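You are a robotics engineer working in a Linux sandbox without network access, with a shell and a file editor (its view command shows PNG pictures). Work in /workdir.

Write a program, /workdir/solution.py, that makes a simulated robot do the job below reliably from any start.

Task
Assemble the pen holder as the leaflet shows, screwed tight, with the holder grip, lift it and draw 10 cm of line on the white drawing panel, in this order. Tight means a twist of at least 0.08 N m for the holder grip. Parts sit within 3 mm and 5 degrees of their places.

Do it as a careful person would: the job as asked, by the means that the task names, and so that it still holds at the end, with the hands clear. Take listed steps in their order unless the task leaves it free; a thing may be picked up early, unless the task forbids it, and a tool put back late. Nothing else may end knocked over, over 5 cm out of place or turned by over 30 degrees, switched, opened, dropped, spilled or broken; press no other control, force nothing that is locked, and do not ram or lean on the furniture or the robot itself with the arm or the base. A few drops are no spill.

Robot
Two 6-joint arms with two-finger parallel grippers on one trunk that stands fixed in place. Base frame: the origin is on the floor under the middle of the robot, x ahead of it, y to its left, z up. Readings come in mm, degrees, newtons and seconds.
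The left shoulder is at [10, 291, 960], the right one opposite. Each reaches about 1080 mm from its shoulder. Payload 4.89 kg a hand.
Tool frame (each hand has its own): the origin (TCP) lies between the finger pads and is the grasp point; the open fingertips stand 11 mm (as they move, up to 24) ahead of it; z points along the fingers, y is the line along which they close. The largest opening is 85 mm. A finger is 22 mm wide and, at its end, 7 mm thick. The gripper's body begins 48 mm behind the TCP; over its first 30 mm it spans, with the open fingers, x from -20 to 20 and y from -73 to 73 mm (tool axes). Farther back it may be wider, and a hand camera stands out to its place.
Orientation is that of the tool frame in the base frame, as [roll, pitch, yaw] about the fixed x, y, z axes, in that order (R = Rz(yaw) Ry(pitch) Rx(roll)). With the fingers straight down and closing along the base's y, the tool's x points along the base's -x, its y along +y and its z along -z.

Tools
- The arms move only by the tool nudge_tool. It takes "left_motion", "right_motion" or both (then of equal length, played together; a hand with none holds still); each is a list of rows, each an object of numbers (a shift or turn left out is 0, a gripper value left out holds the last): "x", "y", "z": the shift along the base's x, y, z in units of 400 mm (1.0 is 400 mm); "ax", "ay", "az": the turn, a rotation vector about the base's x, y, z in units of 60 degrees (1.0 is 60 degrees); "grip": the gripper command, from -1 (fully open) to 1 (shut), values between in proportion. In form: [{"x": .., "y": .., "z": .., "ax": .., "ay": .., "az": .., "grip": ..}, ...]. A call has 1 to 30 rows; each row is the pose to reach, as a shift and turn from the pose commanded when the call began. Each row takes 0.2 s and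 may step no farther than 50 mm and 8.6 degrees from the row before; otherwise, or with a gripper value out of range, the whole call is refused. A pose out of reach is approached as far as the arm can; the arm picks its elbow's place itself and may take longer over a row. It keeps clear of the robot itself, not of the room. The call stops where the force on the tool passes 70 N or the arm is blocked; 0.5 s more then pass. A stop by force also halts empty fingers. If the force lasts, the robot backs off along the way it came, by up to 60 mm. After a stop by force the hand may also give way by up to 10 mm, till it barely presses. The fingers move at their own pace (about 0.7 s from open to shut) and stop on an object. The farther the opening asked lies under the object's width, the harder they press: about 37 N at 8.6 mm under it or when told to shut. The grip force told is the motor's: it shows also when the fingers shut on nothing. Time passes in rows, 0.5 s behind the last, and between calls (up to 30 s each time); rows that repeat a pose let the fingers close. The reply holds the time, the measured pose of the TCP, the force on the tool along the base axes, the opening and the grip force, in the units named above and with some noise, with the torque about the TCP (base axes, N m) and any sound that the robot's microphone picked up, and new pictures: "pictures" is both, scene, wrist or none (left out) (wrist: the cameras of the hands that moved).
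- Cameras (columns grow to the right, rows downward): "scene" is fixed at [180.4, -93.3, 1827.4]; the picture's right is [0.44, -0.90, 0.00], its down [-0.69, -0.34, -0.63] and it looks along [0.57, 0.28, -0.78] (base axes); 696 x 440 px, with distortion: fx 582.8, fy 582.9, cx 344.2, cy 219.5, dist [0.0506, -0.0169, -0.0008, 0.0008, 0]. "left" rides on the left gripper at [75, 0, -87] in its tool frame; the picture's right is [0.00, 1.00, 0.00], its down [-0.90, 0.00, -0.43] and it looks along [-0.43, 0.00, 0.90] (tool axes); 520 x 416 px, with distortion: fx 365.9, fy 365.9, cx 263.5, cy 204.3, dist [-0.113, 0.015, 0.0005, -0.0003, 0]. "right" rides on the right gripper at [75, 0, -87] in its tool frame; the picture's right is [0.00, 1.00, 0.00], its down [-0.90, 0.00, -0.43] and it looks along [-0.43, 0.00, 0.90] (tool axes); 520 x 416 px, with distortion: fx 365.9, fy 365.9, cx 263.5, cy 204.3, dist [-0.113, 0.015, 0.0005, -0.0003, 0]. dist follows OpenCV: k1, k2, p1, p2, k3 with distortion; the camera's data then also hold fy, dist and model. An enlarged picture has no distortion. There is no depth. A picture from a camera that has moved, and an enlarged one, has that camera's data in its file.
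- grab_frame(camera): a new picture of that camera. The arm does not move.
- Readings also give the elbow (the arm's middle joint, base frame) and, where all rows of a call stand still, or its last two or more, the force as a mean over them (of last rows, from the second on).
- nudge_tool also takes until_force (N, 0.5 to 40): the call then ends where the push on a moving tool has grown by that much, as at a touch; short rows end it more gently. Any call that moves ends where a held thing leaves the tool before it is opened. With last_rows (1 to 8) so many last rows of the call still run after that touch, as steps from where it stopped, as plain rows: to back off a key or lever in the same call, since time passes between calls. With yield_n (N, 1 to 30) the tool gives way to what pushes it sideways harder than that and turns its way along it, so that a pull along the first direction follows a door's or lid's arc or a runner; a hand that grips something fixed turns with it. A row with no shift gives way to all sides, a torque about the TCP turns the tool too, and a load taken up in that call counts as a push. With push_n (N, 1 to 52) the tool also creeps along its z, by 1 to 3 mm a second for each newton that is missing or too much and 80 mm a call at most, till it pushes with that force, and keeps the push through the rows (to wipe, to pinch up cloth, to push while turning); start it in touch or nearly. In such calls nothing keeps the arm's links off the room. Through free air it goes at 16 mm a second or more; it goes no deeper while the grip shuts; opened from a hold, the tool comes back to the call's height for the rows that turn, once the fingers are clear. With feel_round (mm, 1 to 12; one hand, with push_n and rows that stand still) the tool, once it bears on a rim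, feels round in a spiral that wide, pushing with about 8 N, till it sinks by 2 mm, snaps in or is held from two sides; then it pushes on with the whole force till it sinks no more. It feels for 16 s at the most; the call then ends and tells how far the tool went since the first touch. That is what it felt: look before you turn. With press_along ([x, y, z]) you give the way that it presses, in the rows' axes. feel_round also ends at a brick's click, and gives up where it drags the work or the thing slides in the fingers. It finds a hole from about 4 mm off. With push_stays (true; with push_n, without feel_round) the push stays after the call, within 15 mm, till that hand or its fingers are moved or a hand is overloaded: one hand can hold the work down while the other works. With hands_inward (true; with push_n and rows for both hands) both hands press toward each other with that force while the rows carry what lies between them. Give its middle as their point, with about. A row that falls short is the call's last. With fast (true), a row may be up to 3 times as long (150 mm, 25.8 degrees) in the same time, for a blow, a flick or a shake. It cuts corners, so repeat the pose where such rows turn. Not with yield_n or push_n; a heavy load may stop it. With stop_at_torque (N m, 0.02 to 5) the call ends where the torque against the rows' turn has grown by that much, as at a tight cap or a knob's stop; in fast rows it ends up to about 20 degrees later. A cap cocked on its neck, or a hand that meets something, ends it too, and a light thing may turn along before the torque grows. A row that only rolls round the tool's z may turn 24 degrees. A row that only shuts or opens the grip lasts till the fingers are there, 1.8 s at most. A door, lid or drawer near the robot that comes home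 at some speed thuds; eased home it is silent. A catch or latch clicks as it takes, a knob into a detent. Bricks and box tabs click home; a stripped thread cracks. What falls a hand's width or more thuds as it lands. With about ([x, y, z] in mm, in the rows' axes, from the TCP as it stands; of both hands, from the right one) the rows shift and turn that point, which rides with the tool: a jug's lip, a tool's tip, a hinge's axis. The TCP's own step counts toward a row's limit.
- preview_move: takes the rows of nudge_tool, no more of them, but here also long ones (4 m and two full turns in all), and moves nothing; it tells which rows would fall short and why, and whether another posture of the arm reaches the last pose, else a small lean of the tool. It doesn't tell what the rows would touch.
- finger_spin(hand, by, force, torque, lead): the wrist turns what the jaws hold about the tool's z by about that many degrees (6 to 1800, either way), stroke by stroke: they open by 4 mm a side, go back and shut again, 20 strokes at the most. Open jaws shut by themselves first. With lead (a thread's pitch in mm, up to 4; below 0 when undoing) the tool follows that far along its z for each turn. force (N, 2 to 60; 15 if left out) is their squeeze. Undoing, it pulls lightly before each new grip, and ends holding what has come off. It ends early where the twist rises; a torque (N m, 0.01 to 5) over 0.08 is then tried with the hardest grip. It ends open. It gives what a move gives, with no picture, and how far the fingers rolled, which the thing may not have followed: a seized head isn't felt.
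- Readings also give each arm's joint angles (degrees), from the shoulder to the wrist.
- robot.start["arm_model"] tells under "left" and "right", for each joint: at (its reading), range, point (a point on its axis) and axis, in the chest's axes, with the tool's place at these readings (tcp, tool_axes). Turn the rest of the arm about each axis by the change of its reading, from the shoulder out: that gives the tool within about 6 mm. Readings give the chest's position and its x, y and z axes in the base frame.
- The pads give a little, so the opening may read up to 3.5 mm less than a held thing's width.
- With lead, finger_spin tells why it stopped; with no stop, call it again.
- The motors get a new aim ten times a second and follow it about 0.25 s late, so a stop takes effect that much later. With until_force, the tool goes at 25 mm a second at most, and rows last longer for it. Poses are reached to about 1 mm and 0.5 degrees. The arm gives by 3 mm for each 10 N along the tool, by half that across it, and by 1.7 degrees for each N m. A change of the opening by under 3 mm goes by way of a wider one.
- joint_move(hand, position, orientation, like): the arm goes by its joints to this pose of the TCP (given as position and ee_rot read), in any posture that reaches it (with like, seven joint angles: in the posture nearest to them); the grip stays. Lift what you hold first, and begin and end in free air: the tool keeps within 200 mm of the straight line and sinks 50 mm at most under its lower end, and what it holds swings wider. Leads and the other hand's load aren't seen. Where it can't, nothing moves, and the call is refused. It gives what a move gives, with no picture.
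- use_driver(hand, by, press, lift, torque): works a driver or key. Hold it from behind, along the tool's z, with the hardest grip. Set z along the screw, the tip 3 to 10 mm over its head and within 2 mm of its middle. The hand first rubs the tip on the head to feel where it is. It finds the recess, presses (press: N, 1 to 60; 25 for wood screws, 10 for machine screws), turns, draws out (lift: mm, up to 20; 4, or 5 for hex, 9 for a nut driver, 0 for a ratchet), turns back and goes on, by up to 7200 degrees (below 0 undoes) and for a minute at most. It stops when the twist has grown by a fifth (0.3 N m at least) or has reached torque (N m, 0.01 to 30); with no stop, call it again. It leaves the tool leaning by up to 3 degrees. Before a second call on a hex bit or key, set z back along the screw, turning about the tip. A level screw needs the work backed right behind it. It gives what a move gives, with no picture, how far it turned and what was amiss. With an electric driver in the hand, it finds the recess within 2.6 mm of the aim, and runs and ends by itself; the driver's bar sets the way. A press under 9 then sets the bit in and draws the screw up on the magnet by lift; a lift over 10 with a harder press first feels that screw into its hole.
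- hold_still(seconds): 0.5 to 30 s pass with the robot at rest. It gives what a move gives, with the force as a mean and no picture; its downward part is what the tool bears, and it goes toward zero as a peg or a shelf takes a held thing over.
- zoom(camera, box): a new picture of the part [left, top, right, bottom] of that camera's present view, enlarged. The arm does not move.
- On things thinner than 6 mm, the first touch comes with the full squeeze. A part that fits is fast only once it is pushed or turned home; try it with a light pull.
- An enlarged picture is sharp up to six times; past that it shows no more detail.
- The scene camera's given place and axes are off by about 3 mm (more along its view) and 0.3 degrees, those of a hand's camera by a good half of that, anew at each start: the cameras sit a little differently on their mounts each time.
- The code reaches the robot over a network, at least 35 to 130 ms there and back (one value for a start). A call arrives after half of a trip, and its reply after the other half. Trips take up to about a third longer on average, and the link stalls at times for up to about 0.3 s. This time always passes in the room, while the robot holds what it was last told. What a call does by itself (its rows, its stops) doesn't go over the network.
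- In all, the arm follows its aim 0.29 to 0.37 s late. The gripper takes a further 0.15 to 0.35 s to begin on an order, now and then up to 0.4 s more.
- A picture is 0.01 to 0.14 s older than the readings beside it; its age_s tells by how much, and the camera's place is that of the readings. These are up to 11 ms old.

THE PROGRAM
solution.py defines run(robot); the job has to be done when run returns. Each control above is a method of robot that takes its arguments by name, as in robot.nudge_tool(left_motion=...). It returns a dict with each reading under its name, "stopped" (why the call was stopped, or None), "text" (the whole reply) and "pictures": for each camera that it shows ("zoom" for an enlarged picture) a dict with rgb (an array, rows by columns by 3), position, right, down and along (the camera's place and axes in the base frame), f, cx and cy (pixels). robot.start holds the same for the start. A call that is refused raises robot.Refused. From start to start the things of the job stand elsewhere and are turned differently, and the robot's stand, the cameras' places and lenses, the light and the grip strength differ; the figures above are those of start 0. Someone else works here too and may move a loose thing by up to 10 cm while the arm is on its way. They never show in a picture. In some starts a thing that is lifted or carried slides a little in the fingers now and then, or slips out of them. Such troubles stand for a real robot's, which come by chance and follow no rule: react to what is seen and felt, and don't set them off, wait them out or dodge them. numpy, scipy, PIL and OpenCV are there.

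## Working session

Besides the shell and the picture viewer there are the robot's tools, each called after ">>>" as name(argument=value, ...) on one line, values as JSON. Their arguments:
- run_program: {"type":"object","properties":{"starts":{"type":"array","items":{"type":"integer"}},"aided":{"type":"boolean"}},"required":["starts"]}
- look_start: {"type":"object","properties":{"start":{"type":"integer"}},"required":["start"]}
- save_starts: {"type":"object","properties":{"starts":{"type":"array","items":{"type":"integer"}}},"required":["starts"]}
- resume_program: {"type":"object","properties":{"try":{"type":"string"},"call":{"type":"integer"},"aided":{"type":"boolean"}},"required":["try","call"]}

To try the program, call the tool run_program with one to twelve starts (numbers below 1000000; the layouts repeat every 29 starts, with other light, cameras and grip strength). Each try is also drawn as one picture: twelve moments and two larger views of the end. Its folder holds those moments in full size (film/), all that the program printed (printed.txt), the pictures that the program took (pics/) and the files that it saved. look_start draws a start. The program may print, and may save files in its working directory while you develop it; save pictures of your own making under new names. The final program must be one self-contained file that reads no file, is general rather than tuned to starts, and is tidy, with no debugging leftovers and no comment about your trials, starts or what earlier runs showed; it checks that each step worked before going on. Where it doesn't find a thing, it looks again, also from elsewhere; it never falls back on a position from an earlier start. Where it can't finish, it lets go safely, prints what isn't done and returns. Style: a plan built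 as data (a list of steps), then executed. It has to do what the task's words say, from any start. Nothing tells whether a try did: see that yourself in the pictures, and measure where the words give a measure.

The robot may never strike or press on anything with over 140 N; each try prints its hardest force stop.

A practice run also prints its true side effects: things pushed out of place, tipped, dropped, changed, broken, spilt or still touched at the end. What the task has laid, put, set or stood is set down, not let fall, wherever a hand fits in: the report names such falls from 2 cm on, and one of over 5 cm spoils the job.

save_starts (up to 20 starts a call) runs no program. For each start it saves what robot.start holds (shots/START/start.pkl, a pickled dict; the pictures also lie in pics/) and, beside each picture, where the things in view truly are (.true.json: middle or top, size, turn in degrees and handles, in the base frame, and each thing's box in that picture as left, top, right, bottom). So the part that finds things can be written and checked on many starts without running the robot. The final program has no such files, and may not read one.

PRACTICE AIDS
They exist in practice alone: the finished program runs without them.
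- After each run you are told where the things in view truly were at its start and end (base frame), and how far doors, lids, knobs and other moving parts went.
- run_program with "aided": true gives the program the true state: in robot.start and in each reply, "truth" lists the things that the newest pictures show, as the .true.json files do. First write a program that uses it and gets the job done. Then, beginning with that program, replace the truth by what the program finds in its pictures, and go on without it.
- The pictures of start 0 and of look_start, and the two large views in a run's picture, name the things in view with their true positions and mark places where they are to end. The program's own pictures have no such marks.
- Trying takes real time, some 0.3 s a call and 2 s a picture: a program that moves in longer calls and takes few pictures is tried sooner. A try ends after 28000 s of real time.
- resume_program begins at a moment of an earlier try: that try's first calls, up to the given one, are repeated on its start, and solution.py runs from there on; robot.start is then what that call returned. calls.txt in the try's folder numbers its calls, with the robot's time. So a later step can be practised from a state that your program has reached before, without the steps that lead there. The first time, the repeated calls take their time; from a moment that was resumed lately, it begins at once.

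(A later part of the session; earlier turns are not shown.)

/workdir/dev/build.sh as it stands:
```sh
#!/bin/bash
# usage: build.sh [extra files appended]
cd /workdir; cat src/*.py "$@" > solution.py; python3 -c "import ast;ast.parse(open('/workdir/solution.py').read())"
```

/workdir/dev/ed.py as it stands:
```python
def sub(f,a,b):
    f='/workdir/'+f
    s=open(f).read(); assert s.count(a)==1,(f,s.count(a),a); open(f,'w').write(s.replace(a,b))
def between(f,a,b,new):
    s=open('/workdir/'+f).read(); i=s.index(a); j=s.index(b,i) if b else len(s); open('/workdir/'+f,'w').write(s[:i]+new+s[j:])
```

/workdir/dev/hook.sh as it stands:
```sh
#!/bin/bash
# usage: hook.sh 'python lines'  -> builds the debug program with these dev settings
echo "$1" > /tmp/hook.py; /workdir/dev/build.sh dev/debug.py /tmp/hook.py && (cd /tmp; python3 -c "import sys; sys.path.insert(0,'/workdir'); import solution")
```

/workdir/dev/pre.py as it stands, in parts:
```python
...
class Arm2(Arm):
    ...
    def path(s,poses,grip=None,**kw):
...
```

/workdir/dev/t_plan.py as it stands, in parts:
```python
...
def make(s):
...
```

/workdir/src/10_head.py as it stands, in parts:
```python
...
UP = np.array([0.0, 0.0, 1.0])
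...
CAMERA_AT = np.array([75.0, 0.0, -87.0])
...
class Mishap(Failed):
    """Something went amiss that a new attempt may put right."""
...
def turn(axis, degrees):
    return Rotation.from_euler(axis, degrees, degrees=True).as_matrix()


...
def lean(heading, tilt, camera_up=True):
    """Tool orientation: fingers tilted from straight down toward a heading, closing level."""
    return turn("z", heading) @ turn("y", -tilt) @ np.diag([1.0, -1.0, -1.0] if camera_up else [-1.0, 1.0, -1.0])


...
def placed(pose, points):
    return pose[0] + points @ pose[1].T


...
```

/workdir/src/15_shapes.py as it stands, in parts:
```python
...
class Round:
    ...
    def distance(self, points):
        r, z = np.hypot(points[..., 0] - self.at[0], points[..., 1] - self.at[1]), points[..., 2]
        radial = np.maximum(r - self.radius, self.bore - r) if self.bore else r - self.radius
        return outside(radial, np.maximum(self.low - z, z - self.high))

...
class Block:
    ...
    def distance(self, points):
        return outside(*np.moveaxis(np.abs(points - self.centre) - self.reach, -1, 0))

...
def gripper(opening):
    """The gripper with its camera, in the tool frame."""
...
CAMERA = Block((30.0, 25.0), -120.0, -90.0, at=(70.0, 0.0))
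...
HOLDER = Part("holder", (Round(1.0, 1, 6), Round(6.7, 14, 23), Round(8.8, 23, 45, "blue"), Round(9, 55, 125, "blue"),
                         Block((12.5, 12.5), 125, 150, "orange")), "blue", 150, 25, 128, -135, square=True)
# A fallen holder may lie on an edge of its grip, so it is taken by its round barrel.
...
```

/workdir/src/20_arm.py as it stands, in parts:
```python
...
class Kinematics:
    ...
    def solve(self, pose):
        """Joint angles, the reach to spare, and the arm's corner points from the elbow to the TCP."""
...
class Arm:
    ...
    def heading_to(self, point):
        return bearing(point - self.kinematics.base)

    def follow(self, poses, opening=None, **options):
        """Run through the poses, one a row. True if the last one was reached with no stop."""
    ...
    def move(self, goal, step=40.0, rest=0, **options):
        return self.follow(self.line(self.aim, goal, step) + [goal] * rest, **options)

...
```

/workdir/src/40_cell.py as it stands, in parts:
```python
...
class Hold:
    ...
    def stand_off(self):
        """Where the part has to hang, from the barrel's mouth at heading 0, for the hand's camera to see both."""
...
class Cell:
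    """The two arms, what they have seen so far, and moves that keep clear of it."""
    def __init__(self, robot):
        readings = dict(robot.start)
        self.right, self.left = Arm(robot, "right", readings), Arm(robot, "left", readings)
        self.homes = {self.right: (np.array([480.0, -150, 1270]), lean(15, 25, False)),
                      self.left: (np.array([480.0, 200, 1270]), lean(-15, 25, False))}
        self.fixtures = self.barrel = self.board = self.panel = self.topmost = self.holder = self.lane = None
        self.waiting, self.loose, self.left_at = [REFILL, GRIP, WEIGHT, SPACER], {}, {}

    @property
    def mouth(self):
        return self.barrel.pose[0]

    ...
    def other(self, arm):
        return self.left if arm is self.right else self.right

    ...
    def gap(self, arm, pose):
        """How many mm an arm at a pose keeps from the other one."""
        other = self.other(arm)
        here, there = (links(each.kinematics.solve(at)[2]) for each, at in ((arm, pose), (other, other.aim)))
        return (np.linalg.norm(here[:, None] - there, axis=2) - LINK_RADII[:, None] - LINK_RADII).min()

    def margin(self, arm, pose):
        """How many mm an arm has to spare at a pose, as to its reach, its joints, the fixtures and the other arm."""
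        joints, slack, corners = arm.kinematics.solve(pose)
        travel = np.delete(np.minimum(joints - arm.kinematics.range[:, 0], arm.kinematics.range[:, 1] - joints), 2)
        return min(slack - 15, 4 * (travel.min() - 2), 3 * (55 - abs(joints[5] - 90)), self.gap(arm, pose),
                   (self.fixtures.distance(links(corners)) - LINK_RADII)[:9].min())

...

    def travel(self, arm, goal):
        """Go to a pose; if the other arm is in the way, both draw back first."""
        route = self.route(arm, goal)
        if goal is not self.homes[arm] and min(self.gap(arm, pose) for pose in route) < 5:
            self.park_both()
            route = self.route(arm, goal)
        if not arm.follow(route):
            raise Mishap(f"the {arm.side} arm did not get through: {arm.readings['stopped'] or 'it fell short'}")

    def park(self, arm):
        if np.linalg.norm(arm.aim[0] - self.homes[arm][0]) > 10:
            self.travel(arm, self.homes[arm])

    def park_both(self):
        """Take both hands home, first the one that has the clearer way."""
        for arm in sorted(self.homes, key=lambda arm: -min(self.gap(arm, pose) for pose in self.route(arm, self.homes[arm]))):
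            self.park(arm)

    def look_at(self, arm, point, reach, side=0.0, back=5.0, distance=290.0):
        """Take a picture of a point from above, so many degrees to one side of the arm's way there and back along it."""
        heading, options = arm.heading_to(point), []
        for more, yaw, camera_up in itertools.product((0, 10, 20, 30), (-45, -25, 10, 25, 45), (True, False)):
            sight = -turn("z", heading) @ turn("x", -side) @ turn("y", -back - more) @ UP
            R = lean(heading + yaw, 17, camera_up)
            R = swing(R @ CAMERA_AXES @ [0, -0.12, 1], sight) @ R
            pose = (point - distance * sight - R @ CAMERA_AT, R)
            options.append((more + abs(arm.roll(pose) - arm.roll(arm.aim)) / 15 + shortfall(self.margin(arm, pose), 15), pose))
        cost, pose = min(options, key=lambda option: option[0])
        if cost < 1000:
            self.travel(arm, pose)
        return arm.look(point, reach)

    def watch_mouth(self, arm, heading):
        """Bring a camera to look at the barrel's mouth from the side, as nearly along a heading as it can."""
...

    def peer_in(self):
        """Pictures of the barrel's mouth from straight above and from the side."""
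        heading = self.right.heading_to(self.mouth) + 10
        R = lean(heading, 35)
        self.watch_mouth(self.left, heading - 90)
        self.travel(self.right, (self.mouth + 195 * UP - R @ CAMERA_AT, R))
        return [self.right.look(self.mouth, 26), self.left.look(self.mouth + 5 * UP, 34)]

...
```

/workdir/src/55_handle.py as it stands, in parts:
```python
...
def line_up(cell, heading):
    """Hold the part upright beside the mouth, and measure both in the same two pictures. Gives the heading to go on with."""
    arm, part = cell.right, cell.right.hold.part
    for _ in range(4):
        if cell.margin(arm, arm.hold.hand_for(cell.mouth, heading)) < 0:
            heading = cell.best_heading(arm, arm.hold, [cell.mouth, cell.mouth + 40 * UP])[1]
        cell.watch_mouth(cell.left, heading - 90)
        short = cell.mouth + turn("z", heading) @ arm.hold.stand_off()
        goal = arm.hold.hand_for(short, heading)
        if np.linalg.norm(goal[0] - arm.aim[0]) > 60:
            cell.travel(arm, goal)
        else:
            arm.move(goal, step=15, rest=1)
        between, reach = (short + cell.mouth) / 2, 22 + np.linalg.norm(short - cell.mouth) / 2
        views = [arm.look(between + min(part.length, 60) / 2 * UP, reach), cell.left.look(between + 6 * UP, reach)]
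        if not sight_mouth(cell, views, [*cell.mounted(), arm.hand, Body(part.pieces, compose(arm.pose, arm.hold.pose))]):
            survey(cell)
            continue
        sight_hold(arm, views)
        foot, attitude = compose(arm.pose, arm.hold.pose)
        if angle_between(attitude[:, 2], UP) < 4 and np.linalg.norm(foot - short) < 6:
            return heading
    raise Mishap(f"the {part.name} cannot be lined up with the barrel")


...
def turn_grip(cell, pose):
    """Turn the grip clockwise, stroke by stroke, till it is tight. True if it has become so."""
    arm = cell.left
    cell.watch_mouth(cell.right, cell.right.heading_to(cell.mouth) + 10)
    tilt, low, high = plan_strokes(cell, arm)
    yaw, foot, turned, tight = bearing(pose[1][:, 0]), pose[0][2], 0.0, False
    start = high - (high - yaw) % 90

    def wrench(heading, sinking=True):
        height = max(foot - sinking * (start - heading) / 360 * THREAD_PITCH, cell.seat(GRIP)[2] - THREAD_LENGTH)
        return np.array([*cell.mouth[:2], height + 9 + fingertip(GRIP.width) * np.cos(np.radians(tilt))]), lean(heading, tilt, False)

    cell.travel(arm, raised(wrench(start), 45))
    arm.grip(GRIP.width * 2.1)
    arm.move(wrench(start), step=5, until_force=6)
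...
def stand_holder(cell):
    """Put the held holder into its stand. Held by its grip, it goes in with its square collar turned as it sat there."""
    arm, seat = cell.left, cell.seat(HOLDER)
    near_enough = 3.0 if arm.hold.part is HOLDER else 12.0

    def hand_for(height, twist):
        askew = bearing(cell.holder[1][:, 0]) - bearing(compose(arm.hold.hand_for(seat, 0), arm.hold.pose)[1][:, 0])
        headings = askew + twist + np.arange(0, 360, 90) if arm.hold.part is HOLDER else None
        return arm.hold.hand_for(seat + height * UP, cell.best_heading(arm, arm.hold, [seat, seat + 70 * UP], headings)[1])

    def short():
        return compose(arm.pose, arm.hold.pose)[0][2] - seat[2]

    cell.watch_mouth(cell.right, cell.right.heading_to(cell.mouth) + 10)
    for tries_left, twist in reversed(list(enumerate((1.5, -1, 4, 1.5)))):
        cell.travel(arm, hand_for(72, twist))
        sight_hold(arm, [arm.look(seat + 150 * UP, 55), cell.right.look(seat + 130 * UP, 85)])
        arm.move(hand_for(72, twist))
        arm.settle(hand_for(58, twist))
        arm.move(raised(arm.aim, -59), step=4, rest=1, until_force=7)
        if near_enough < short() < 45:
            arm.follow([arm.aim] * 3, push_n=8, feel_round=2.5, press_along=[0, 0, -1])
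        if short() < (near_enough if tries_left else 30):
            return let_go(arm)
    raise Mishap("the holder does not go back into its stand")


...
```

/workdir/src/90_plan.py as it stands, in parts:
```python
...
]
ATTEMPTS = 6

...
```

View /workdir/runs/024_start69/film.png

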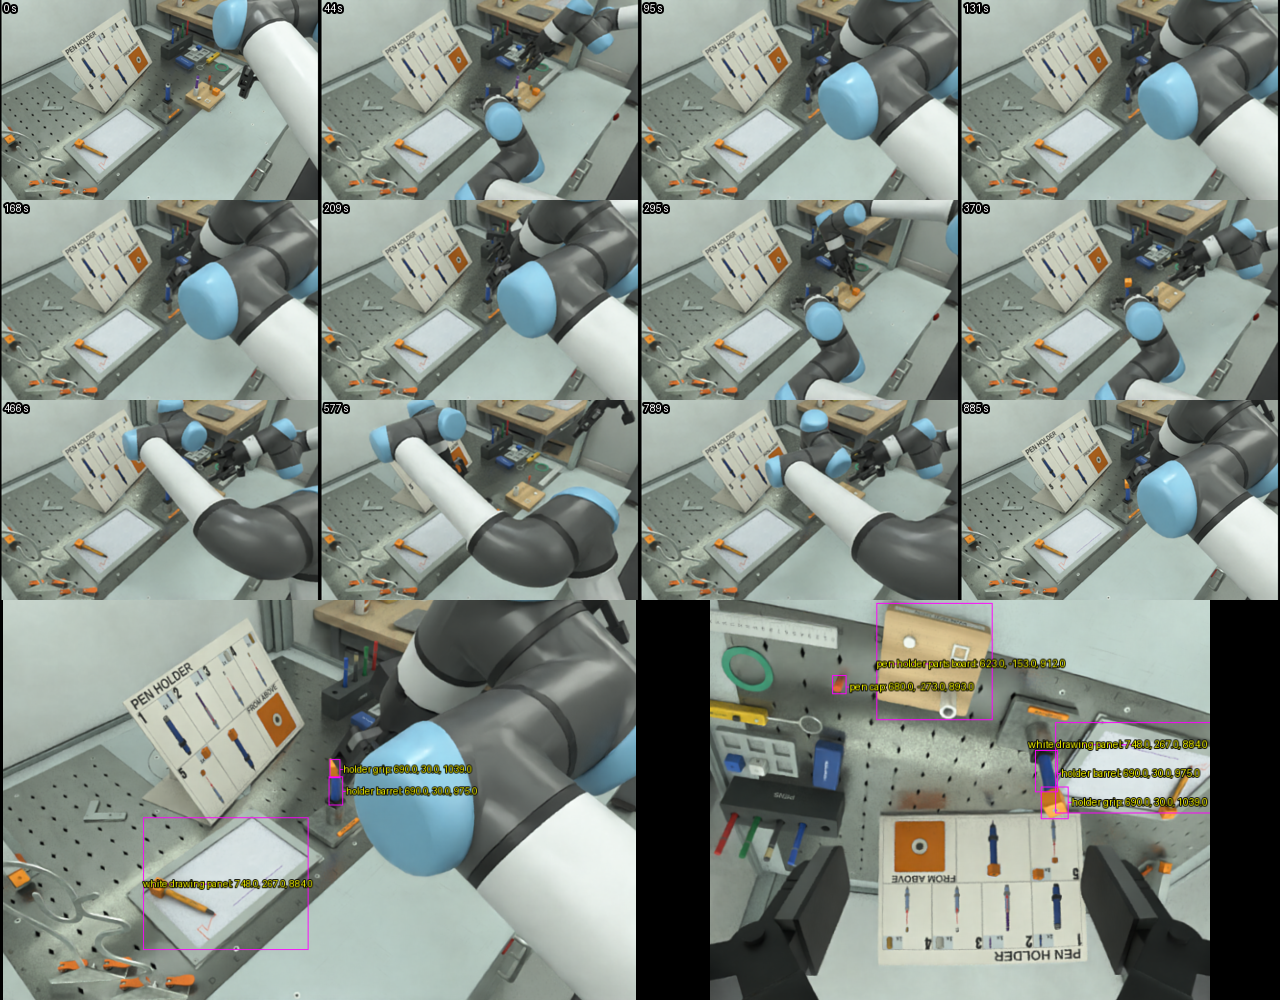

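```bash
cd /workdir/runs/024_start69; ls | head -20; ls | wc -l; head -5 calls.txt; awk 'NR>=70 && NR<=100' calls.txt | cut -c1-200
```

```text
calls.txt
dump.pkl
film
film.png
log.txt
ov_01_confirm.jpg
ov_02_oblique.jpg
ov_03_oblique.jpg
ov_04_pick_up.jpg
ov_05_hold.jpg
ov_06_confirm.jpg
ov_07_oblique.jpg
ov_08_oblique.jpg
ov_09_pick_up.jpg
ov_10_confirm.jpg
ov_11_oblique.jpg
ov_12_oblique.jpg
ov_13_pick_up.jpg
ov_14_confirm.jpg
ov_15_oblique.jpg
70
1 1.9 s nudge_tool
2 1.9 s zoom
3 4.0 s nudge_tool
4 4.0 s zoom
5 4.2 s zoom
70 167.6 s zoom
71 169.4 s nudge_tool
72 170.5 s nudge_tool
73 171.6 s nudge_tool
74 172.7 s nudge_tool
75 175.0 s nudge_tool
76 176.5 s nudge_tool
77 178.0 s nudge_tool
78 179.6 s nudge_tool
79 181.5 s nudge_tool
80 187.8 s nudge_tool
81 190.3 s nudge_tool
82 192.1 s nudge_tool
83 193.4 s nudge_tool
84 195.3 s nudge_tool
85 198.4 s nudge_tool
86 201.0 s nudge_tool
87 206.3 s nudge_tool
88 206.4 s zoom
89 206.4 s zoom
90 209.0 s nudge_tool
91 211.5 s nudge_tool
92 211.6 s zoom
93 213.7 s nudge_tool
94 213.8 s zoom
95 221.8 s zoom
96 224.9 s nudge_tool
97 224.9 s zoom
98 231.5 s nudge_tool
99 231.5 s zoom
100 233.6 s nudge_tool
```

```bash
cd /workdir/runs/024_start69; awk 'NR>=245 && NR<=300' calls.txt | cut -c1-220; grep -n "RAISE the holder has" ../02*/log.txt ../019*/log.txt 2>/dev/null
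```

```text
245 518.8 s zoom
246 518.9 s zoom
247 524.1 s nudge_tool
248 524.1 s zoom
249 530.2 s nudge_tool
250 532.8 s nudge_tool
251 532.9 s zoom
252 534.8 s nudge_tool
253 535.9 s nudge_tool
254 537.0 s nudge_tool
255 538.0 s nudge_tool
256 540.3 s nudge_tool
257 541.6 s nudge_tool
258 543.1 s nudge_tool
259 545.1 s nudge_tool
260 546.6 s nudge_tool
261 547.9 s nudge_tool
262 549.5 s nudge_tool
263 552.1 s nudge_tool
264 554.6 s nudge_tool
265 557.1 s nudge_tool
266 562.5 s nudge_tool
267 562.5 s zoom
268 562.6 s zoom
269 569.6 s nudge_tool
270 572.1 s nudge_tool
271 575.1 s nudge_tool
272 575.1 s zoom
273 577.5 s nudge_tool
274 577.5 s zoom
275 578.7 s zoom
276 582.7 s nudge_tool
277 582.7 s zoom
278 588.2 s nudge_tool
279 591.0 s nudge_tool
280 593.9 s nudge_tool
281 596.4 s nudge_tool
282 601.8 s nudge_tool
283 601.8 s zoom
284 601.9 s zoom
285 608.9 s nudge_tool
286 611.4 s nudge_tool
287 614.4 s nudge_tool
288 614.4 s zoom
289 616.4 s nudge_tool
290 616.4 s zoom
291 618.1 s zoom
292 622.2 s nudge_tool
293 622.2 s zoom
294 627.7 s nudge_tool
295 630.4 s nudge_tool
296 633.4 s nudge_tool
297 635.9 s nudge_tool
298 641.2 s nudge_tool
299 641.3 s zoom
300 641.4 s zoom
../021_start4/log.txt:147:410 RAISE the holder has slipped out of the fingers
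../024_start69/log.txt:176:545 RAISE the holder has slipped out of the fingers
../024_start69/log.txt:234:749 RAISE the holder has slipped out of the fingers
../024_start69/log.txt:245:791 RAISE the holder has slipped out of the fingers
../019_start1/log.txt:139:434 RAISE the holder has slipped out of the fingers
```

```bash
cd /workdir; awk '$2>744 && $2<752' runs/024_start69/calls.txt; awk '$2>786 && $2<794' runs/024_start69/calls.txt
cat > solution.py <<'EOF'
import numpy as np
def run(robot):
    s = robot.start
    print({k: v for k, v in s.items() if k.startswith("left")})
    for k in range(3):
        r = robot.nudge_tool(left_motion=[{"z": 12.5 * (i + 1) / 400} for i in range(4)] if k == 0 else [{}])
        print(r["text"][:900])
        if k == 1: break
EOF
```

```text
348 744.2 s nudge_tool
349 746.5 s nudge_tool
350 747.8 s nudge_tool
351 749.3 s nudge_tool
352 750.8 s nudge_tool
370 787.9 s nudge_tool
371 789.4 s nudge_tool
372 790.8 s nudge_tool
373 792.1 s nudge_tool
374 793.4 s nudge_tool
```

>>> resume_program(try="024_start69", call=350, aided=true)

```text
start 69: the program ran to its end; ended at 750 s after 2 calls; force stops 0; side effects: none; picture: runs/025_start69/film.png
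truly, at the start (base frame, mm): felt refill middle [654.0, -121.0, 955.0], turned -90.0 degrees; spacer middle [626.0, -107.0, 908.0], turned 142.0 degrees; brass weight middle [624.0, -195.0, 914.0], turned -103.0 degrees; holder grip middle [591.0, -185.0, 914.0], turned -90.0 degrees; white drawing panel middle [748.0, 267.0, 884.0], turned -90.0 degrees; ruler middle [622.0, -378.0, 882.0], turned -88.0 degrees; pen cap middle [680.0, -273.0, 893.0], turned -70.0 degrees; circle stencil middle [692.0, -405.0, 881.0], turned -78.0 degrees; pen holder parts board middle [623.0, -153.0, 912.0], turned -90.0 degrees; holder barrel middle [690.0, 30.0, 975.0], turned -90.0 degrees; wand switch middle [768.0, -427.0, 903.0], slid to 0.0 (shut 0.0, open 8.0); loop wand middle [768.0, -394.0, 890.0], turned 90.0 degrees; assembly stand middle [690.0, 30.0, 917.0], turned -90.0 degrees; main switch middle [306.0, -20.0, 785.0], turned to 90.0 degrees (shut 0.0, open 90.0)
truly, at the end (base frame, mm): felt refill middle [690.0, 30.0, 951.0], turned -123.0 degrees; spacer middle [690.0, 30.0, 1009.0], turned -10.0 degrees; holder grip middle [690.0, 30.0, 1039.0], turned 46.0 degrees; white drawing panel middle [748.0, 267.0, 884.0], turned -90.0 degrees; holder barrel middle [690.0, 30.0, 975.0], turned -180.0 degrees; assembly stand middle [690.0, 30.0, 917.0], turned -90.0 degrees; pen holder parts board middle [623.0, -153.0, 912.0], turned -90.0 degrees; pen cap middle [680.0, -273.0, 893.0], turned -70.0 degrees; drawing frame middle [750.0, 275.0, 883.0], turned -90.0 degrees; leaflet middle [1027.0, 36.0, 1013.0], turned -75.0 degrees; ruler middle [622.0, -378.0, 882.0], turned -88.0 degrees; board eraser middle [850.0, -292.0, 894.0], turned -6.0 degrees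; circle stencil middle [692.0, -405.0, 881.0], turned -78.0 degrees; pen middle [759.0, 367.0, 894.0], turned 107.0 degrees
truly, parts that move: wand switch slides from 0 (shut) to 8 (open) mm: 0 at the start, 0 to 0 on the way, 0 at the end; main switch turns from 0 (shut) to 90 (open) degrees: 90 at the start, 90 to 90 on the way, 90 at the end; wavy front clamp lever turns from 0 (shut) to 90 (open) degrees: -0 at the start, -0 to -0 on the way, -0 at the end; wavy rear clamp lever turns from 0 (shut) to 90 (open) degrees: -0 at the start, -0 to -0 on the way, -0 at the end; light knob turns from 0 (shut) to 90 (open) degrees: 90 at the start, 90 to 90 on the way, 90 at the end; spiral front clamp lever turns from 0 (shut) to 90 (open) degrees: -0 at the start, -0 to -0 on the way, -0 at the end; spiral rear clamp lever turns from 0 (shut) to 90 (open) degrees: -0 at the start, -0 to -0 on the way, -0 at the end
{'left_position': [685.6, 33.7, 1055.1], 'left_ee_rot': [179.2, 15.0, 136.4], 'left_wrist_force': [0.6, 0.7, -0.2], 'left_mean force': [-0.07, -0.29, 0.18], 'left_wrist_torque': [-0.02, 0.02, -0.01], 'left_grip_width': 25.0, 'left_gripper_force': 32.3, 'left_joint angles': [19.4, 25.0, 0.0, 77.0, 116.0, 84.7, -23.4], 'left_elbow': [224.4, 354.3, 1345.6], "left joints allow a turn about the tool's z of": [150.0, -190.0]}
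time: 749.3
left_position: [684.4, 34.1, 1105.1]
left_ee_rot: [179.6, 15.0, 136.6]
left_wrist_force: [0.1, -0.3, -0.1]
left_wrist_torque: [0.0, 0.01, -0.02]
left_grip_width: 20.4
left_gripper_force: 2.1
left_joint angles: [19.3, 23.8, 0.0, 71.2, 108.8, 84.3, -23.4]
left_elbow: [219.4, 358.2, 1349.0]
right_position: [588.5, -72.8, 1092.3]
right_ee_rot: [179.5, 56.5, -134.7]
right_wrist_force: [-0.4, 0.2, -0.3]
right_wrist_torque: [0.05, -0.01, 0.01]
right_grip_width: 84.6
right_gripper_force: 0.0
right_joint angles: [9.7, 5.2, 0.0, 121.5, 177.3, 60.5, -21.7]
right_elbow: [97.1, -407.6, 1381.3]
left joints allow a turn about the tool's z of: [150.0, -190.0]
chest position: [0.1, -0.0, 960.1]
chest axes: [[1.0, 0.0, 0.0], [0.0, 1.0, 0.0], [0.0, 0.0, 1.0]]
time: 750.4
left_position: [684.3, 34.1, 1104.9]
left_ee_rot: [179.6, 15.0, 136.6]
left_wrist_force: [0.1, -0.8, 0.0]
left_mean force: [0.08, 0.34, -0.13]
left_wrist_torque: [0.01, 0.01, 0.01]
left_grip_width: 0.1
left_gripper_force: 26.1
left_joint angles: [19.3, 23.8, 0.0, 71.2, 108.9, 84.3, -23.4]
left_elbow: [219.4, 358.2, 1349.0]
right_position: [588.5, -72.8, 1092.2]
right_ee_rot: [179.5, 56.5, -134.7]
right_wrist_force: [0.6, -0.7, -0.3]
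right_mean force: [0.01, 0.39, -0.3]
right_wrist_torque: [0.0, 0.01, 0.0]
right_grip_width: 84.6
right_gripper_force: 0.0
right_joint angles: [9.7, 5.2, 0.0, 121.5, 177.3, 60.5, -21.7]
right_elbow: [97.1, -407.6, 1381.3]
left joints allow a turn about the tool's z of: [150.0, -190.0]
chest position: [0.1, -0.0, 960.1]
chest axes: [[1.0, 0.0, 0.0], [0.0, 1.0, 0.0], [0.0, 0.0, 1.0]]
stopped in row 1 (left hand): the held thing left the tool; the com
```

```bash
cd /workdir; dev/build.sh; cat dev/t_plan.py | head -40; cat dev/ed.py; cat dev/layouts.py | head -20
```

```text
import time,pickle,sys
exec(open('/workdir/dev/lib.py').read())
from layouts import truth
class Fake: pass
def make(s):
    rb=Fake(); rb.start=pickle.load(open(f'/workdir/shots/{s}/start.pkl','rb'))
    c=Cell(rb); T=truth(s)
    b=np.array(T['white drawing panel']['centre'])[:2]+[-58,-237.5]
    m=np.array([*b,1036.]); c.barrel=Body(BARREL,(m,I3)); c.fixtures=Body(FIXTURES,(m,I3))
    c.panel=Body(PANEL,(m+[60,245,-151],I3))
    r=T['felt refill']; R=turn('z',r['yaw']+90); c.board=Body(BOARD,(np.array([*r['centre'][:2],902.])-R@[32,32,0],R))
    P={}
    for n,p in (('felt refill',REFILL),('spacer',SPACER),('brass weight',WEIGHT),('holder grip',GRIP)):
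        t=T[n]; A=turn('z',t['yaw'])
        if t['tilt']>45: A=turn('z',{11:AX[0],16:AX[1],27:AX[2]}[s])@turn('y',90)
        P[p]=(np.array(t['centre'])-A@p.middle,A)
    c.loose=dict(P)
    for a in (c.left,c.right): a.aim=c.homes[a]
    c.travel=lambda arm,goal: setattr(arm,'aim',goal)
    c.watch_mouth(c.left,c.right.heading_to(m)-80)
    return c,P
AX=[52,63,103]
def show(g):
    if g.arm is None: return '-----'
    return '%s%3.0f t%2.0f%s f%.1f'%(g.arm.side[0],g.cost,g.hold.tilt,'U' if g.hold.camera_up else 'D',g.hold.free_length())
if __name__=='__main__':
  for s in ([int(a) for a in sys.argv[1:]] or range(29)):
    c,P=make(s); out=[]; t0=time.time()
    for p in (REFILL,SPACER,WEIGHT,GRIP):
        g=c.plan_grasp(c.right,p,P[p],[c.mouth,c.mouth+40*UP]); o=show(g)
        if g.cost>70: o+=' | '+' '.join(show(c.plan_grasp(a,p,P[p])) for a in (c.right,c.left))
        out.append(p.name+' '+o); del c.loose[p]
    print(s,' ; '.join(out),'%.1fs'%(time.time()-t0),flush=True)
def sub(f,a,b):
    f='/workdir/'+f
    s=open(f).read(); assert s.count(a)==1,(f,s.count(a),a); open(f,'w').write(s.replace(a,b))
def between(f,a,b,new):
    s=open('/workdir/'+f).read(); i=s.index(a); j=s.index(b,i) if b else len(s); open('/workdir/'+f,'w').write(s[:i]+new+s[j:])
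import json,glob,pickle,numpy as np
def truth(s):
    T={}
    for k in (s,s+29):
        for f in glob.glob(f'/workdir/shots/{k}/pics/*.true.json'):
            d=json.load(open(f))
            things=d['things'] if 'things' in d else next(v for v in d.values() if isinstance(v,list))
            for t in things: T.setdefault(t['name'],t)
    return T
if __name__=='__main__':
    for s in range(29):
        T=truth(s); g=lambda n:(T[n]['centre'],T[n].get('yaw'),T[n].get('tilt')) if n in T else None
        b=np.array(T['white drawing panel']['centre'])[:2]+[-58,-237.5]
        print(s,b,*[f"{n.split()[-1]} {np.round(np.array(T[n]['centre'])-[*b,0]).astype(int).tolist()} {T[n]['yaw']:.0f}/{T[n]['tilt']}" if n in T else n+' ?' for n in ('pen holder parts board','spacer','brass weight','holder grip')])
```

```bash
cd /workdir; cat > /tmp/t_ref.py <<'EOF'
import sys; sys.path.insert(0,'/workdir/dev'); sys.argv=sys.argv[:1]
src=open('/workdir/dev/t_plan.py').read().split("if __name__")[0]; exec(src)
cells=[make(s)[0] for s in range(29)]
print(sorted({tuple(np.round(c.mouth[:2],-1)) for c in cells}))
for c in cells:
    for a in (c.left,c.right): a.aim=c.homes[a]
for side,cands in (('right',[((480,-150,1270),15,25),((420,-290,1270),15,0),((420,-270,1270),15,0),((400,-280,1270),15,0),((440,-260,1270),15,10),((400,-300,1270),0,0)]),('left',[((480,200,1270),-15,25),((420,330,1270),-15,0),((440,360,1270),-15,10),((420,380,1270),-15,0)])):
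    for p,h,t in cands:
        pose=(np.array(p,float),lean(h,t,False))
        m=[c.margin(getattr(c,side),pose) for c in cells]
        a=getattr(cells[0],side); j,sl,cor=a.kinematics.solve(pose)
        hull=placed(pose,np.vstack([q.hull() for q in (*gripper(85),CAMERA)]))
        print(side,p,h,t,'margin',round(min(m)),'hand-fixture',round(min(c.fixtures.distance(hull).min() for c in cells)),'elbow',cor[0].round(),'joints',j.round())
EOF
python3 /tmp/t_ref.py
```

```text
[(np.float64(690.0), np.float64(-20.0)), (np.float64(690.0), np.float64(30.0)), (np.float64(690.0), np.float64(80.0)), (np.float64(690.0), np.float64(130.0)), (np.float64(740.0), np.float64(-20.0)), (np.float64(740.0), np.float64(30.0)), (np.float64(740.0), np.float64(80.0)), (np.float64(740.0), np.float64(130.0)), (np.float64(740.0), np.float64(180.0)), (np.float64(790.0), np.float64(-20.0)), (np.float64(790.0), np.float64(30.0)), (np.float64(790.0), np.float64(80.0)), (np.float64(790.0), np.float64(130.0)), (np.float64(790.0), np.float64(180.0)), (np.float64(840.0), np.float64(-20.0)), (np.float64(840.0), np.float64(80.0)), (np.float64(840.0), np.float64(130.0))]
right (480, -150, 1270) 15 25 margin 126 hand-fixture 129 elbow [ -31. -449. 1374.] joints [ 18. -13.   0.  92. 104.  91.   2.]
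right (420, -290, 1270) 15 0 margin 78 hand-fixture 69 elbow [ -47. -419. 1371.] joints [ -1. -15.   0.  84.  69.  90. -16.]
right (420, -270, 1270) 15 0 margin 90 hand-fixture 79 elbow [ -40. -425. 1373.] joints [  3. -14.   0.  83.  69.  90. -12.]
right (400, -280, 1270) 15 0 margin 101 hand-fixture 92 elbow [ -62. -422. 1367.] joints [  1. -17.   0.  85.  68.  90. -14.]
right (440, -260, 1270) 15 10 margin 99 hand-fixture 78 elbow [ -64. -426. 1366.] joints [  3. -17.   0.  88.  81.  88. -12.]
right (400, -300, 1270) 0 0 margin 91 hand-fixture 95 elbow [ -68. -415. 1365.] joints [ -2. -18.   0.  86.  68.  90.  -2.]
left (480, 200, 1270) -15 25 margin 159 hand-fixture 239 elbow [ -62.  442. 1366.] joints [ 10. -17.   0.  95. 103.  88.  -4.]
left (420, 330, 1270) -15 0 margin 165 hand-fixture 212 elbow [ -58.  405. 1368.] joints [ -7. -16.   0.  85.  68.  90. -22.]
left (440, 360, 1270) -15 10 margin 150 hand-fixture 186 elbow [ -86.  381. 1357.] joints [-15. -21.   0.  90.  78.  85. -29.]
left (420, 380, 1270) -15 0 margin 165 hand-fixture 193 elbow [ -62.  386. 1366.] joints [-15. -17.   0.  85.  68.  90. -30.]
```

```bash
cd /workdir; cat > /tmp/e.py <<'EOF'
import sys; sys.path.insert(0,'/workdir/dev')
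from ed import *
sub('src/40_cell.py','''                      self.left: (np.array([480.0, 200, 1270]), lean(-15, 25, False))}
''','''                      self.left: (np.array([480.0, 200, 1270]), lean(-15, 25, False))}
        self.berths = {self.right: (np.array([400.0, -280, 1270]), lean(15, 0, False)),
                       self.left: (np.array([420.0, 330, 1270]), lean(-15, 0, False))}
''')
between('src/40_cell.py','    def travel(self','    def look_at(','''    def travel(self, arm, goal):
        """Go to a pose; if the other arm is in the way, both draw back first."""
        for may_make_way in (goal is not self.berths[arm], False):
            route = self.route(arm, goal)
            if not may_make_way or min(self.gap(arm, pose) for pose in route) > 5:
                if arm.follow(route):
                    return
                if arm.readings["stopped"] or not may_make_way:
                    raise Mishap(f"the {arm.side} arm did not get through: {arm.readings['stopped'] or 'it fell short'}")
            self.park_both()

    def park(self, arm):
        if np.linalg.norm(arm.aim[0] - self.berths[arm][0]) > 10:
            self.travel(arm, self.berths[arm])

    def park_both(self):
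        """Take both hands to their berths, first the one that has the clearer way."""
        for arm in sorted(self.berths, key=lambda arm: -min(self.gap(arm, pose) for pose in self.route(arm, self.berths[arm]))):
            self.park(arm)

''')
sub('src/40_cell.py','''        self.watch_mouth(self.left, heading - 90)
        self.travel(self.right, (self.mouth + 195 * UP - R @ CAMERA_AT, R))
''','''        self.attend(self.right, (self.mouth + 195 * UP - R @ CAMERA_AT, R), heading - 90)
''')
sub('src/40_cell.py','''    def peer_in(self):''','''    def attend(self, arm, goal, heading):
        """Bring a hand to a pose by the barrel and the other one's camera to watch it, also if that has to make way first."""
        self.watch_mouth(self.other(arm), heading)
        self.travel(arm, goal)
        if np.linalg.norm(self.other(arm).aim[0] - self.berths[self.other(arm)][0]) < 10:
            self.watch_mouth(self.other(arm), heading)

    def peer_in(self):''')
sub('src/55_handle.py','''        cell.watch_mouth(cell.left, heading - 90)
        short = cell.mouth + turn("z", heading) @ arm.hold.stand_off()
        goal = arm.hold.hand_for(short, heading)
        if np.linalg.norm(goal[0] - arm.aim[0]) > 60:
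            cell.travel(arm, goal)
        else:
            arm.move(goal, step=15, rest=1)
''','''        short = cell.mouth + turn("z", heading) @ arm.hold.stand_off()
        goal = arm.hold.hand_for(short, heading)
        if np.linalg.norm(goal[0] - arm.aim[0]) > 60:
            cell.attend(arm, goal, heading - 90)
        else:
            cell.watch_mouth(cell.left, heading - 90)
            arm.move(goal, step=15, rest=1)
''')
sub('src/55_handle.py','''    cell.watch_mouth(cell.right, cell.right.heading_to(cell.mouth) + 10)
    for tries_left, twist in reversed(list(enumerate((1.5, -1, 4, 1.5)))):
        cell.travel(arm, hand_for(72, twist))
''','''    for tries_left, twist in reversed(list(enumerate((1.5, -1, 4, 1.5)))):
        cell.attend(arm, hand_for(72, twist), cell.right.heading_to(cell.mouth) + 10)
''')
sub('src/15_shapes.py','"blue", 150, 25, 128, -135','"blue", 150, 25, 116, -135')
EOF
python3 /tmp/e.py; grep -n "homes" src/*.py dev/debug.py
```

```text
src/10_head.py:33:# Looking: shifts of the hands from their homes, pairs of angles to see a spot from, and half the width searched round it.
src/40_cell.py:105:        self.homes = {self.right: (np.array([480.0, -150, 1270]), lean(15, 25, False)),
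src/40_cell.py:177:        start, end, home = (raised(pose, max(0.0, level - pose[0][2])) for pose in (arm.aim, goal, self.homes[arm]))
src/50_look.py:9:            lookout = (cell.homes[arm][0] + shift, cell.homes[arm][1])
src/50_look.py:147:        cell.travel(arm, (cell.homes[arm][0] + shift, cell.homes[arm][1]))
```

```bash
cd /workdir; sed -i 's/^ATTEMPTS = 6/ATTEMPTS = 10/' src/90_plan.py; dev/hook.sh ""
```

```text
(no output)
```

>>> run_program(starts=[69,65,73,77,79,82,83,84,86], aided=true)

```text
start 69: the program ran to its end; ended at 561 s after 269 calls; force stops 0; side effects: none; picture: runs/026_start69/film.png
truly, at the start (base frame, mm): felt refill middle [654.0, -121.0, 955.0], turned -90.0 degrees; spacer middle [626.0, -107.0, 908.0], turned 142.0 degrees; brass weight middle [624.0, -195.0, 914.0], turned -103.0 degrees; holder grip middle [591.0, -185.0, 914.0], turned -90.0 degrees; white drawing panel middle [748.0, 267.0, 884.0], turned -90.0 degrees; ruler middle [622.0, -378.0, 882.0], turned -88.0 degrees; pen cap middle [680.0, -273.0, 893.0], turned -70.0 degrees; circle stencil middle [692.0, -405.0, 881.0], turned -78.0 degrees; pen holder parts board middle [623.0, -153.0, 912.0], turned -90.0 degrees; holder barrel middle [690.0, 30.0, 975.0], turned -90.0 degrees; wand switch middle [768.0, -427.0, 903.0], slid to 0.0 (shut 0.0, open 8.0); loop wand middle [768.0, -394.0, 890.0], turned 90.0 degrees; assembly stand middle [690.0, 30.0, 917.0], turned -90.0 degrees; main switch middle [306.0, -20.0, 785.0], turned to 90.0 degrees (shut 0.0, open 90.0)
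truly, at the end (base frame, mm): felt refill middle [690.0, 30.0, 951.0], turned -101.0 degrees; spacer middle [690.0, 30.0, 1009.0], turned 50.0 degrees; holder grip middle [690.0, 30.0, 1039.0], turned 136.0 degrees; white drawing panel middle [748.0, 267.0, 884.0], turned -90.0 degrees
truly, parts that move: wand switch slides from 0 (shut) to 8 (open) mm: 0 at the start, 0 to 0 on the way, 0 at the end; main switch turns from 0 (shut) to 90 (open) degrees: 90 at the start, 90 to 90 on the way, 90 at the end; wavy front clamp lever turns from 0 (shut) to 90 (open) degrees: -0 at the start, -0 to -0 on the way, -0 at the end; wavy rear clamp lever turns from 0 (shut) to 90 (open) degrees: -0 at the start, -0 to -0 on the way, -0 at the end; light knob turns from 0 (shut) to 90 (open) degrees: 90 at the start, 90 to 90 on the way, 90 at the end; spiral front clamp lever turns from 0 (shut) to 90 (open) degrees: -0 at the start, -0 to -0 on the way, -0 at the end
The line measures 126 mm.
All done.

start 65: the program ran to its end; ended at 503 s after 223 calls; force stops 0; side effects: none; picture: runs/026_start65/film.png
truly, at the start (base frame, mm): felt refill middle [801.0, -58.0, 955.0], turned -103.0 degrees; spacer middle [786.0, -121.0, 910.0], turned -103.0 degrees; brass weight middle [738.0, -44.0, 914.0], turned -103.0 degrees; holder grip middle [724.0, -106.0, 914.0], turned -103.0 degrees; white drawing panel middle [748.0, 318.0, 884.0], turned -90.0 degrees; ruler middle [622.0, -328.0, 882.0], turned -88.0 degrees; pen cap middle [680.0, -223.0, 893.0], turned -70.0 degrees; circle stencil middle [692.0, -355.0, 881.0], turned -78.0 degrees; holder barrel middle [690.0, 80.0, 975.0], turned -90.0 degrees
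truly, at the end (base frame, mm): felt refill middle [690.0, 80.0, 951.0], turned -101.0 degrees; brass weight middle [690.0, 80.0, 1029.0], turned -103.0 degrees; holder grip middle [690.0, 80.0, 1039.0], turned -42.0 degrees; white drawing panel middle [748.0, 318.0, 884.0], turned -90.0 degrees; ruler middle [622.0, -328.0, 882.0], turned -88.0 degrees
truly, parts that move: wavy front clamp lever turns from 0 (shut) to 90 (open) degrees: -0 at the start, -0 to -0 on the way, -0 at the end; wand switch slides from 0 (shut) to 8 (open) mm: 0 at the start, 0 to 0 on the way, 0 at the end; wavy rear clamp lever turns from 0 (shut) to 90 (open) degrees: -0 at the start, -0 to -0 on the way, -0 at the end; spiral front clamp lever turns from 0 (shut) to 90 (open) degrees: -0 at the start, -0 to -0 on the way, -0 at the end
The line measures 124 mm.
All done.

start 73: the program ran to its end; ended at 449 s after 218 calls; force stops 0; side effects: none; picture: runs/026_start73/film.png
truly, at the start (base frame, mm): felt refill middle [680.0, -161.0, 955.0], turned -85.0 degrees; spacer middle [686.0, -225.0, 910.0], turned -85.0 degrees; brass weight middle [590.0, -161.0, 914.0], turned -40.0 degrees; holder grip middle [622.0, -231.0, 914.0], turned -85.0 degrees; white drawing panel middle [748.0, 218.0, 884.0], turned -90.0 degrees; holder barrel middle [690.0, -20.0, 975.0], turned -90.0 degrees; assembly stand middle [690.0, -20.0, 917.0], turned -90.0 degrees
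truly, at the end (base frame, mm): felt refill middle [690.0, -20.0, 951.0], turned -169.0 degrees; spacer middle [690.0, -20.0, 1009.0], turned -62.0 degrees; brass weight middle [690.0, -20.0, 1029.0], turned -26.0 degrees; holder grip middle [690.0, -20.0, 1039.0], turned 132.0 degrees; white drawing panel middle [748.0, 218.0, 884.0], turned -90.0 degrees; wavy contour stand middle [669.0, 446.0, 1019.0], turned -135.0 degrees; wavy front clamp lever middle [640.0, 415.0, 894.0], turned to -0.0 degrees (shut 0.0, open 90.0)
truly, parts that move: wavy front clamp lever turns from 0 (shut) to 90 (open) degrees: -0 at the start, -0 to -0 on the way, -0 at the end; wavy rear clamp lever turns from 0 (shut) to 90 (open) degrees: -0 at the start, -0 to -0 on the way, -0 at the end; wand switch slides from 0 (shut) to 8 (open) mm: 0 at the start, 0 to 0 on the way, 0 at the end; emergency stop slides from 0 (shut) to 8 (open) mm: 0 at the start, 0 to 0 on the way, 0 at the end; spiral front clamp lever turns from 0 (shut) to 90 (open) degrees: -0 at the start, -0 to -0 on the way, -0 at the end
The line measures 125 mm.
All done.

start 77: the program ran to its end; ended at 502 s after 260 calls; force stops 0; side effects: none; picture: runs/026_start77/film.png
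truly, at the start (base frame, mm): felt refill middle [792.0, -147.0, 955.0], turned -93.0 degrees; spacer middle [789.0, -210.0, 910.0], turned -93.0 degrees; brass weight middle [714.0, -116.0, 914.0], turned -118.0 degrees; holder grip middle [725.0, -207.0, 914.0], turned -93.0 degrees; white drawing panel middle [848.0, 217.0, 884.0], turned -90.0 degrees; ruler middle [722.0, -428.0, 882.0], turned -88.0 degrees
truly, at the end (base frame, mm): felt refill middle [790.0, -20.0, 951.0], turned -79.0 degrees; brass weight middle [790.0, -21.0, 1029.0], turned -105.0 degrees; holder grip middle [790.0, -20.0, 1039.0], turned -142.0 degrees; white drawing panel middle [848.0, 217.0, 884.0], turned -90.0 degrees
truly, parts that move: wavy front clamp lever turns from 0 (shut) to 90 (open) degrees: -0 at the start, -0 to -0 on the way, -0 at the end; wavy rear clamp lever turns from 0 (shut) to 90 (open) degrees: -0 at the start, -0 to -0 on the way, -0 at the end; spiral front clamp lever turns from 0 (shut) to 90 (open) degrees: -0 at the start, -0 to -0 on the way, -0 at the end; wand switch slides from 0 (shut) to 8 (open) mm: 0 at the start, 0 to 0 on the way, 0 at the end; light knob turns from 0 (shut) to 90 (open) degrees: 90 at the start, 90 to 90 on the way, 90 at the end; main switch turns from 0 (shut) to 90 (open) degrees: 90 at the start, 90 to 90 on the way, 90 at the end
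The line measures 124 mm.
All done.

start 79: the program ran to its end; ended at 511 s after 231 calls; force stops 0; side effects: none; picture: runs/026_start79/film.png
truly, at the start (base frame, mm): felt refill middle [772.0, 64.0, 955.0], turned -59.0 degrees; spacer middle [805.0, 9.0, 910.0], turned -59.0 degrees; brass weight middle [716.0, 3.0, 914.0], turned 123.0 degrees; holder grip middle [750.0, -24.0, 914.0], turned -59.0 degrees; white drawing panel middle [798.0, 418.0, 884.0], turned -90.0 degrees; ruler middle [672.0, -228.0, 882.0], turned -88.0 degrees; holder barrel middle [740.0, 180.0, 975.0], turned -90.0 degrees; pen cap middle [730.0, -123.0, 893.0], turned -70.0 degrees
truly, at the end (base frame, mm): felt refill middle [740.0, 180.0, 951.0], turned -56.0 degrees; spacer middle [740.0, 180.0, 1009.0], turned -11.0 degrees; holder grip middle [740.0, 180.0, 1039.0], turned 52.0 degrees; white drawing panel middle [798.0, 418.0, 884.0], turned -90.0 degrees
truly, parts that move: wavy front clamp lever turns from 0 (shut) to 90 (open) degrees: -0 at the start, -0 to -0 on the way, -0 at the end; wand switch slides from 0 (shut) to 8 (open) mm: 0 at the start, 0 to 0 on the way, 0 at the end; wavy rear clamp lever turns from 0 (shut) to 90 (open) degrees: -0 at the start, -0 to -0 on the way, -0 at the end; spiral front clamp lever turns from 0 (shut) to 90 (open) degrees: -0 at the start, -0 to -0 on the way, -0 at the end
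The line measures 123 mm.
All done.

start 82: the program ran to its end; ended at 505 s after 259 calls; force stops 0; side effects: none; picture: runs/026_start82/film.png
truly, at the start (base frame, mm): felt refill middle [841.0, -19.0, 955.0], turned -77.0 degrees; spacer middle [797.0, -44.0, 910.0], turned 141.0 degrees; brass weight middle [748.0, -13.0, 914.0], turned 45.0 degrees; holder grip middle [793.0, -96.0, 914.0], turned -77.0 degrees; white drawing panel middle [898.0, 367.0, 884.0], turned -90.0 degrees
truly, at the end (base frame, mm): felt refill middle [840.0, 130.0, 951.0], turned -55.0 degrees; holder grip middle [840.0, 130.0, 1039.0], turned -44.0 degrees; white drawing panel middle [898.0, 367.0, 884.0], turned -90.0 degrees
truly, parts that move: wavy front clamp lever turns from 0 (shut) to 90 (open) degrees: -0 at the start, -0 to -0 on the way, -0 at the end; main switch turns from 0 (shut) to 90 (open) degrees: 90 at the start, 90 to 90 on the way, 90 at the end; wavy rear clamp lever turns from 0 (shut) to 90 (open) degrees: -0 at the start, -0 to -0 on the way, -0 at the end; wand switch slides from 0 (shut) to 8 (open) mm: 0 at the start, 0 to 0 on the way, 0 at the end; light knob turns from 0 (shut) to 90 (open) degrees: 90 at the start, 90 to 90 on the way, 90 at the end; emergency stop slides from 0 (shut) to 8 (open) mm: 0 at the start, 0 to 0 on the way, 0 at the end; spiral front clamp lever turns from 0 (shut) to 90 (open) degrees: -0 at the start, -0 to -0 on the way, -0 at the end
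The line measures 125 mm.
All done.

start 83: the program ran to its end; ended at 512 s after 246 calls; force stops 0; side effects: none; picture: runs/026_start83/film.png
truly, at the start (base frame, mm): felt refill middle [834.0, -64.0, 955.0], turned -93.0 degrees; spacer middle [831.0, -128.0, 910.0], turned -93.0 degrees; brass weight middle [792.0, -86.0, 914.0], turned -59.0 degrees; holder grip middle [767.0, -124.0, 914.0], turned -93.0 degrees; white drawing panel middle [848.0, 317.0, 884.0], turned -90.0 degrees; holder barrel middle [790.0, 80.0, 975.0], turned -90.0 degrees
truly, at the end (base frame, mm): felt refill middle [790.0, 80.0, 951.0], turned -56.0 degrees; holder grip middle [790.0, 80.0, 1039.0], turned -45.0 degrees; white drawing panel middle [848.0, 317.0, 884.0], turned -90.0 degrees
truly, parts that move: wavy front clamp lever turns from 0 (shut) to 90 (open) degrees: -0 at the start, -0 to -0 on the way, -0 at the end; wavy rear clamp lever turns from 0 (shut) to 90 (open) degrees: -0 at the start, -0 to -0 on the way, -0 at the end; main switch turns from 0 (shut) to 90 (open) degrees: 90 at the start, 90 to 90 on the way, 90 at the end; wand switch slides from 0 (shut) to 8 (open) mm: 0 at the start, 0 to 0 on the way, 0 at the end; light knob turns from 0 (shut) to 90 (open) degrees: 90 at the start, 90 to 90 on the way, 90 at the end; spiral front clamp lever turns from 0 (shut) to 90 (open) degrees: -0 at the start, -0 to -0 on the way, -0 at the end
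The line measures 125 mm.
All done.

start 84: the program ran to its end; ended at 483 s after 231 calls; force stops 0; side effects: none; picture: runs/026_start84/film.png
truly, at the start (base frame, mm): felt refill middle [776.0, 2.0, 955.0], turned -90.0 degrees; spacer middle [776.0, -62.0, 910.0], turned -90.0 degrees; brass weight middle [743.0, 14.0, 914.0], turned -31.0 degrees; holder grip middle [695.0, -48.0, 914.0], turned -120.0 degrees; white drawing panel middle [848.0, 367.0, 884.0], turned -90.0 degrees; holder barrel middle [790.0, 130.0, 975.0], turned -90.0 degrees; assembly stand middle [790.0, 130.0, 917.0], turned -90.0 degrees
truly, at the end (base frame, mm): spacer middle [790.0, 129.0, 1009.0], turned -77.0 degrees; holder grip middle [790.0, 130.0, 1039.0], turned -43.0 degrees; white drawing panel middle [848.0, 367.0, 884.0], turned -90.0 degrees
truly, parts that move: wavy front clamp lever turns from 0 (shut) to 90 (open) degrees: -0 at the start, -0 to -0 on the way, -0 at the end; main switch turns from 0 (shut) to 90 (open) degrees: 90 at the start, 90 to 90 on the way, 90 at the end; wavy rear clamp lever turns from 0 (shut) to 90 (open) degrees: -0 at the start, -0 to -0 on the way, -0 at the end; wand switch slides from 0 (shut) to 8 (open) mm: 0 at the start, 0 to 0 on the way, 0 at the end; reset button slides from 0 (shut) to 4 (open) mm: -0 at the start, -0 to -0 on the way, -0 at the end; light knob turns from 0 (shut) to 90 (open) degrees: 90 at the start, 90 to 90 on the way, 90 at the end; emergency stop slides from 0 (shut) to 8 (open) mm: 0 at the start, 0 to 0 on the way, 0 at the end; spiral front clamp lever turns from 0 (shut) to 90 (open) degrees: -0 at the start, -0 to -0 on the way, -0 at the end
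The line measures 124 mm.
All done.

start 86: the program ran to its end; ended at 460 s after 243 calls; force stops 0; side effects: none; picture: runs/026_start86/film.png
truly, at the start (base frame, mm): felt refill middle [657.0, -161.0, 955.0], turned -110.0 degrees; spacer middle [635.0, -221.0, 910.0], turned -110.0 degrees; brass weight middle [618.0, -167.0, 914.0], turned -51.0 degrees; holder grip middle [575.0, -198.0, 914.0], turned -110.0 degrees; white drawing panel middle [748.0, 217.0, 884.0], turned -90.0 degrees; holder barrel middle [690.0, -20.0, 975.0], turned -90.0 degrees; assembly stand middle [690.0, -20.0, 917.0], turned -90.0 degrees; pen holder parts board middle [616.0, -179.0, 912.0], turned -110.0 degrees; drawing frame middle [750.0, 225.0, 883.0], turned -90.0 degrees
truly, at the end (base frame, mm): felt refill middle [690.0, -20.0, 951.0], turned -102.0 degrees; spacer middle [690.0, -20.0, 1009.0], turned -113.0 degrees; brass weight middle [690.0, -20.0, 1029.0], turned -29.0 degrees; holder grip middle [690.0, -20.0, 1039.0], turned -138.0 degrees; white drawing panel middle [748.0, 217.0, 884.0], turned -90.0 degrees; wavy contour stand middle [669.0, 446.0, 1019.0], turned -135.0 degrees; pen holder parts board middle [616.0, -180.0, 912.0], turned -111.0 degrees; wavy front clamp lever middle [641.0, 415.0, 894.0], turned to -0.0 degrees (shut 0.0, open 90.0)
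truly, parts that move: wavy front clamp lever turns from 0 (shut) to 90 (open) degrees: -0 at the start, -0 to -0 on the way, -0 at the end; wavy rear clamp lever turns from 0 (shut) to 90 (open) degrees: -0 at the start, -0 to -0 on the way, -0 at the end; wand switch slides from 0 (shut) to 8 (open) mm: 0 at the start, 0 to 0 on the way, 0 at the end; emergency stop slides from 0 (shut) to 8 (open) mm: 0 at the start, 0 to 0 on the way, 0 at the end; spiral front clamp lever turns from 0 (shut) to 90 (open) degrees: -0 at the start, -0 to -0 on the way, -0 at the end
The line measures 125 mm.
All done.
```

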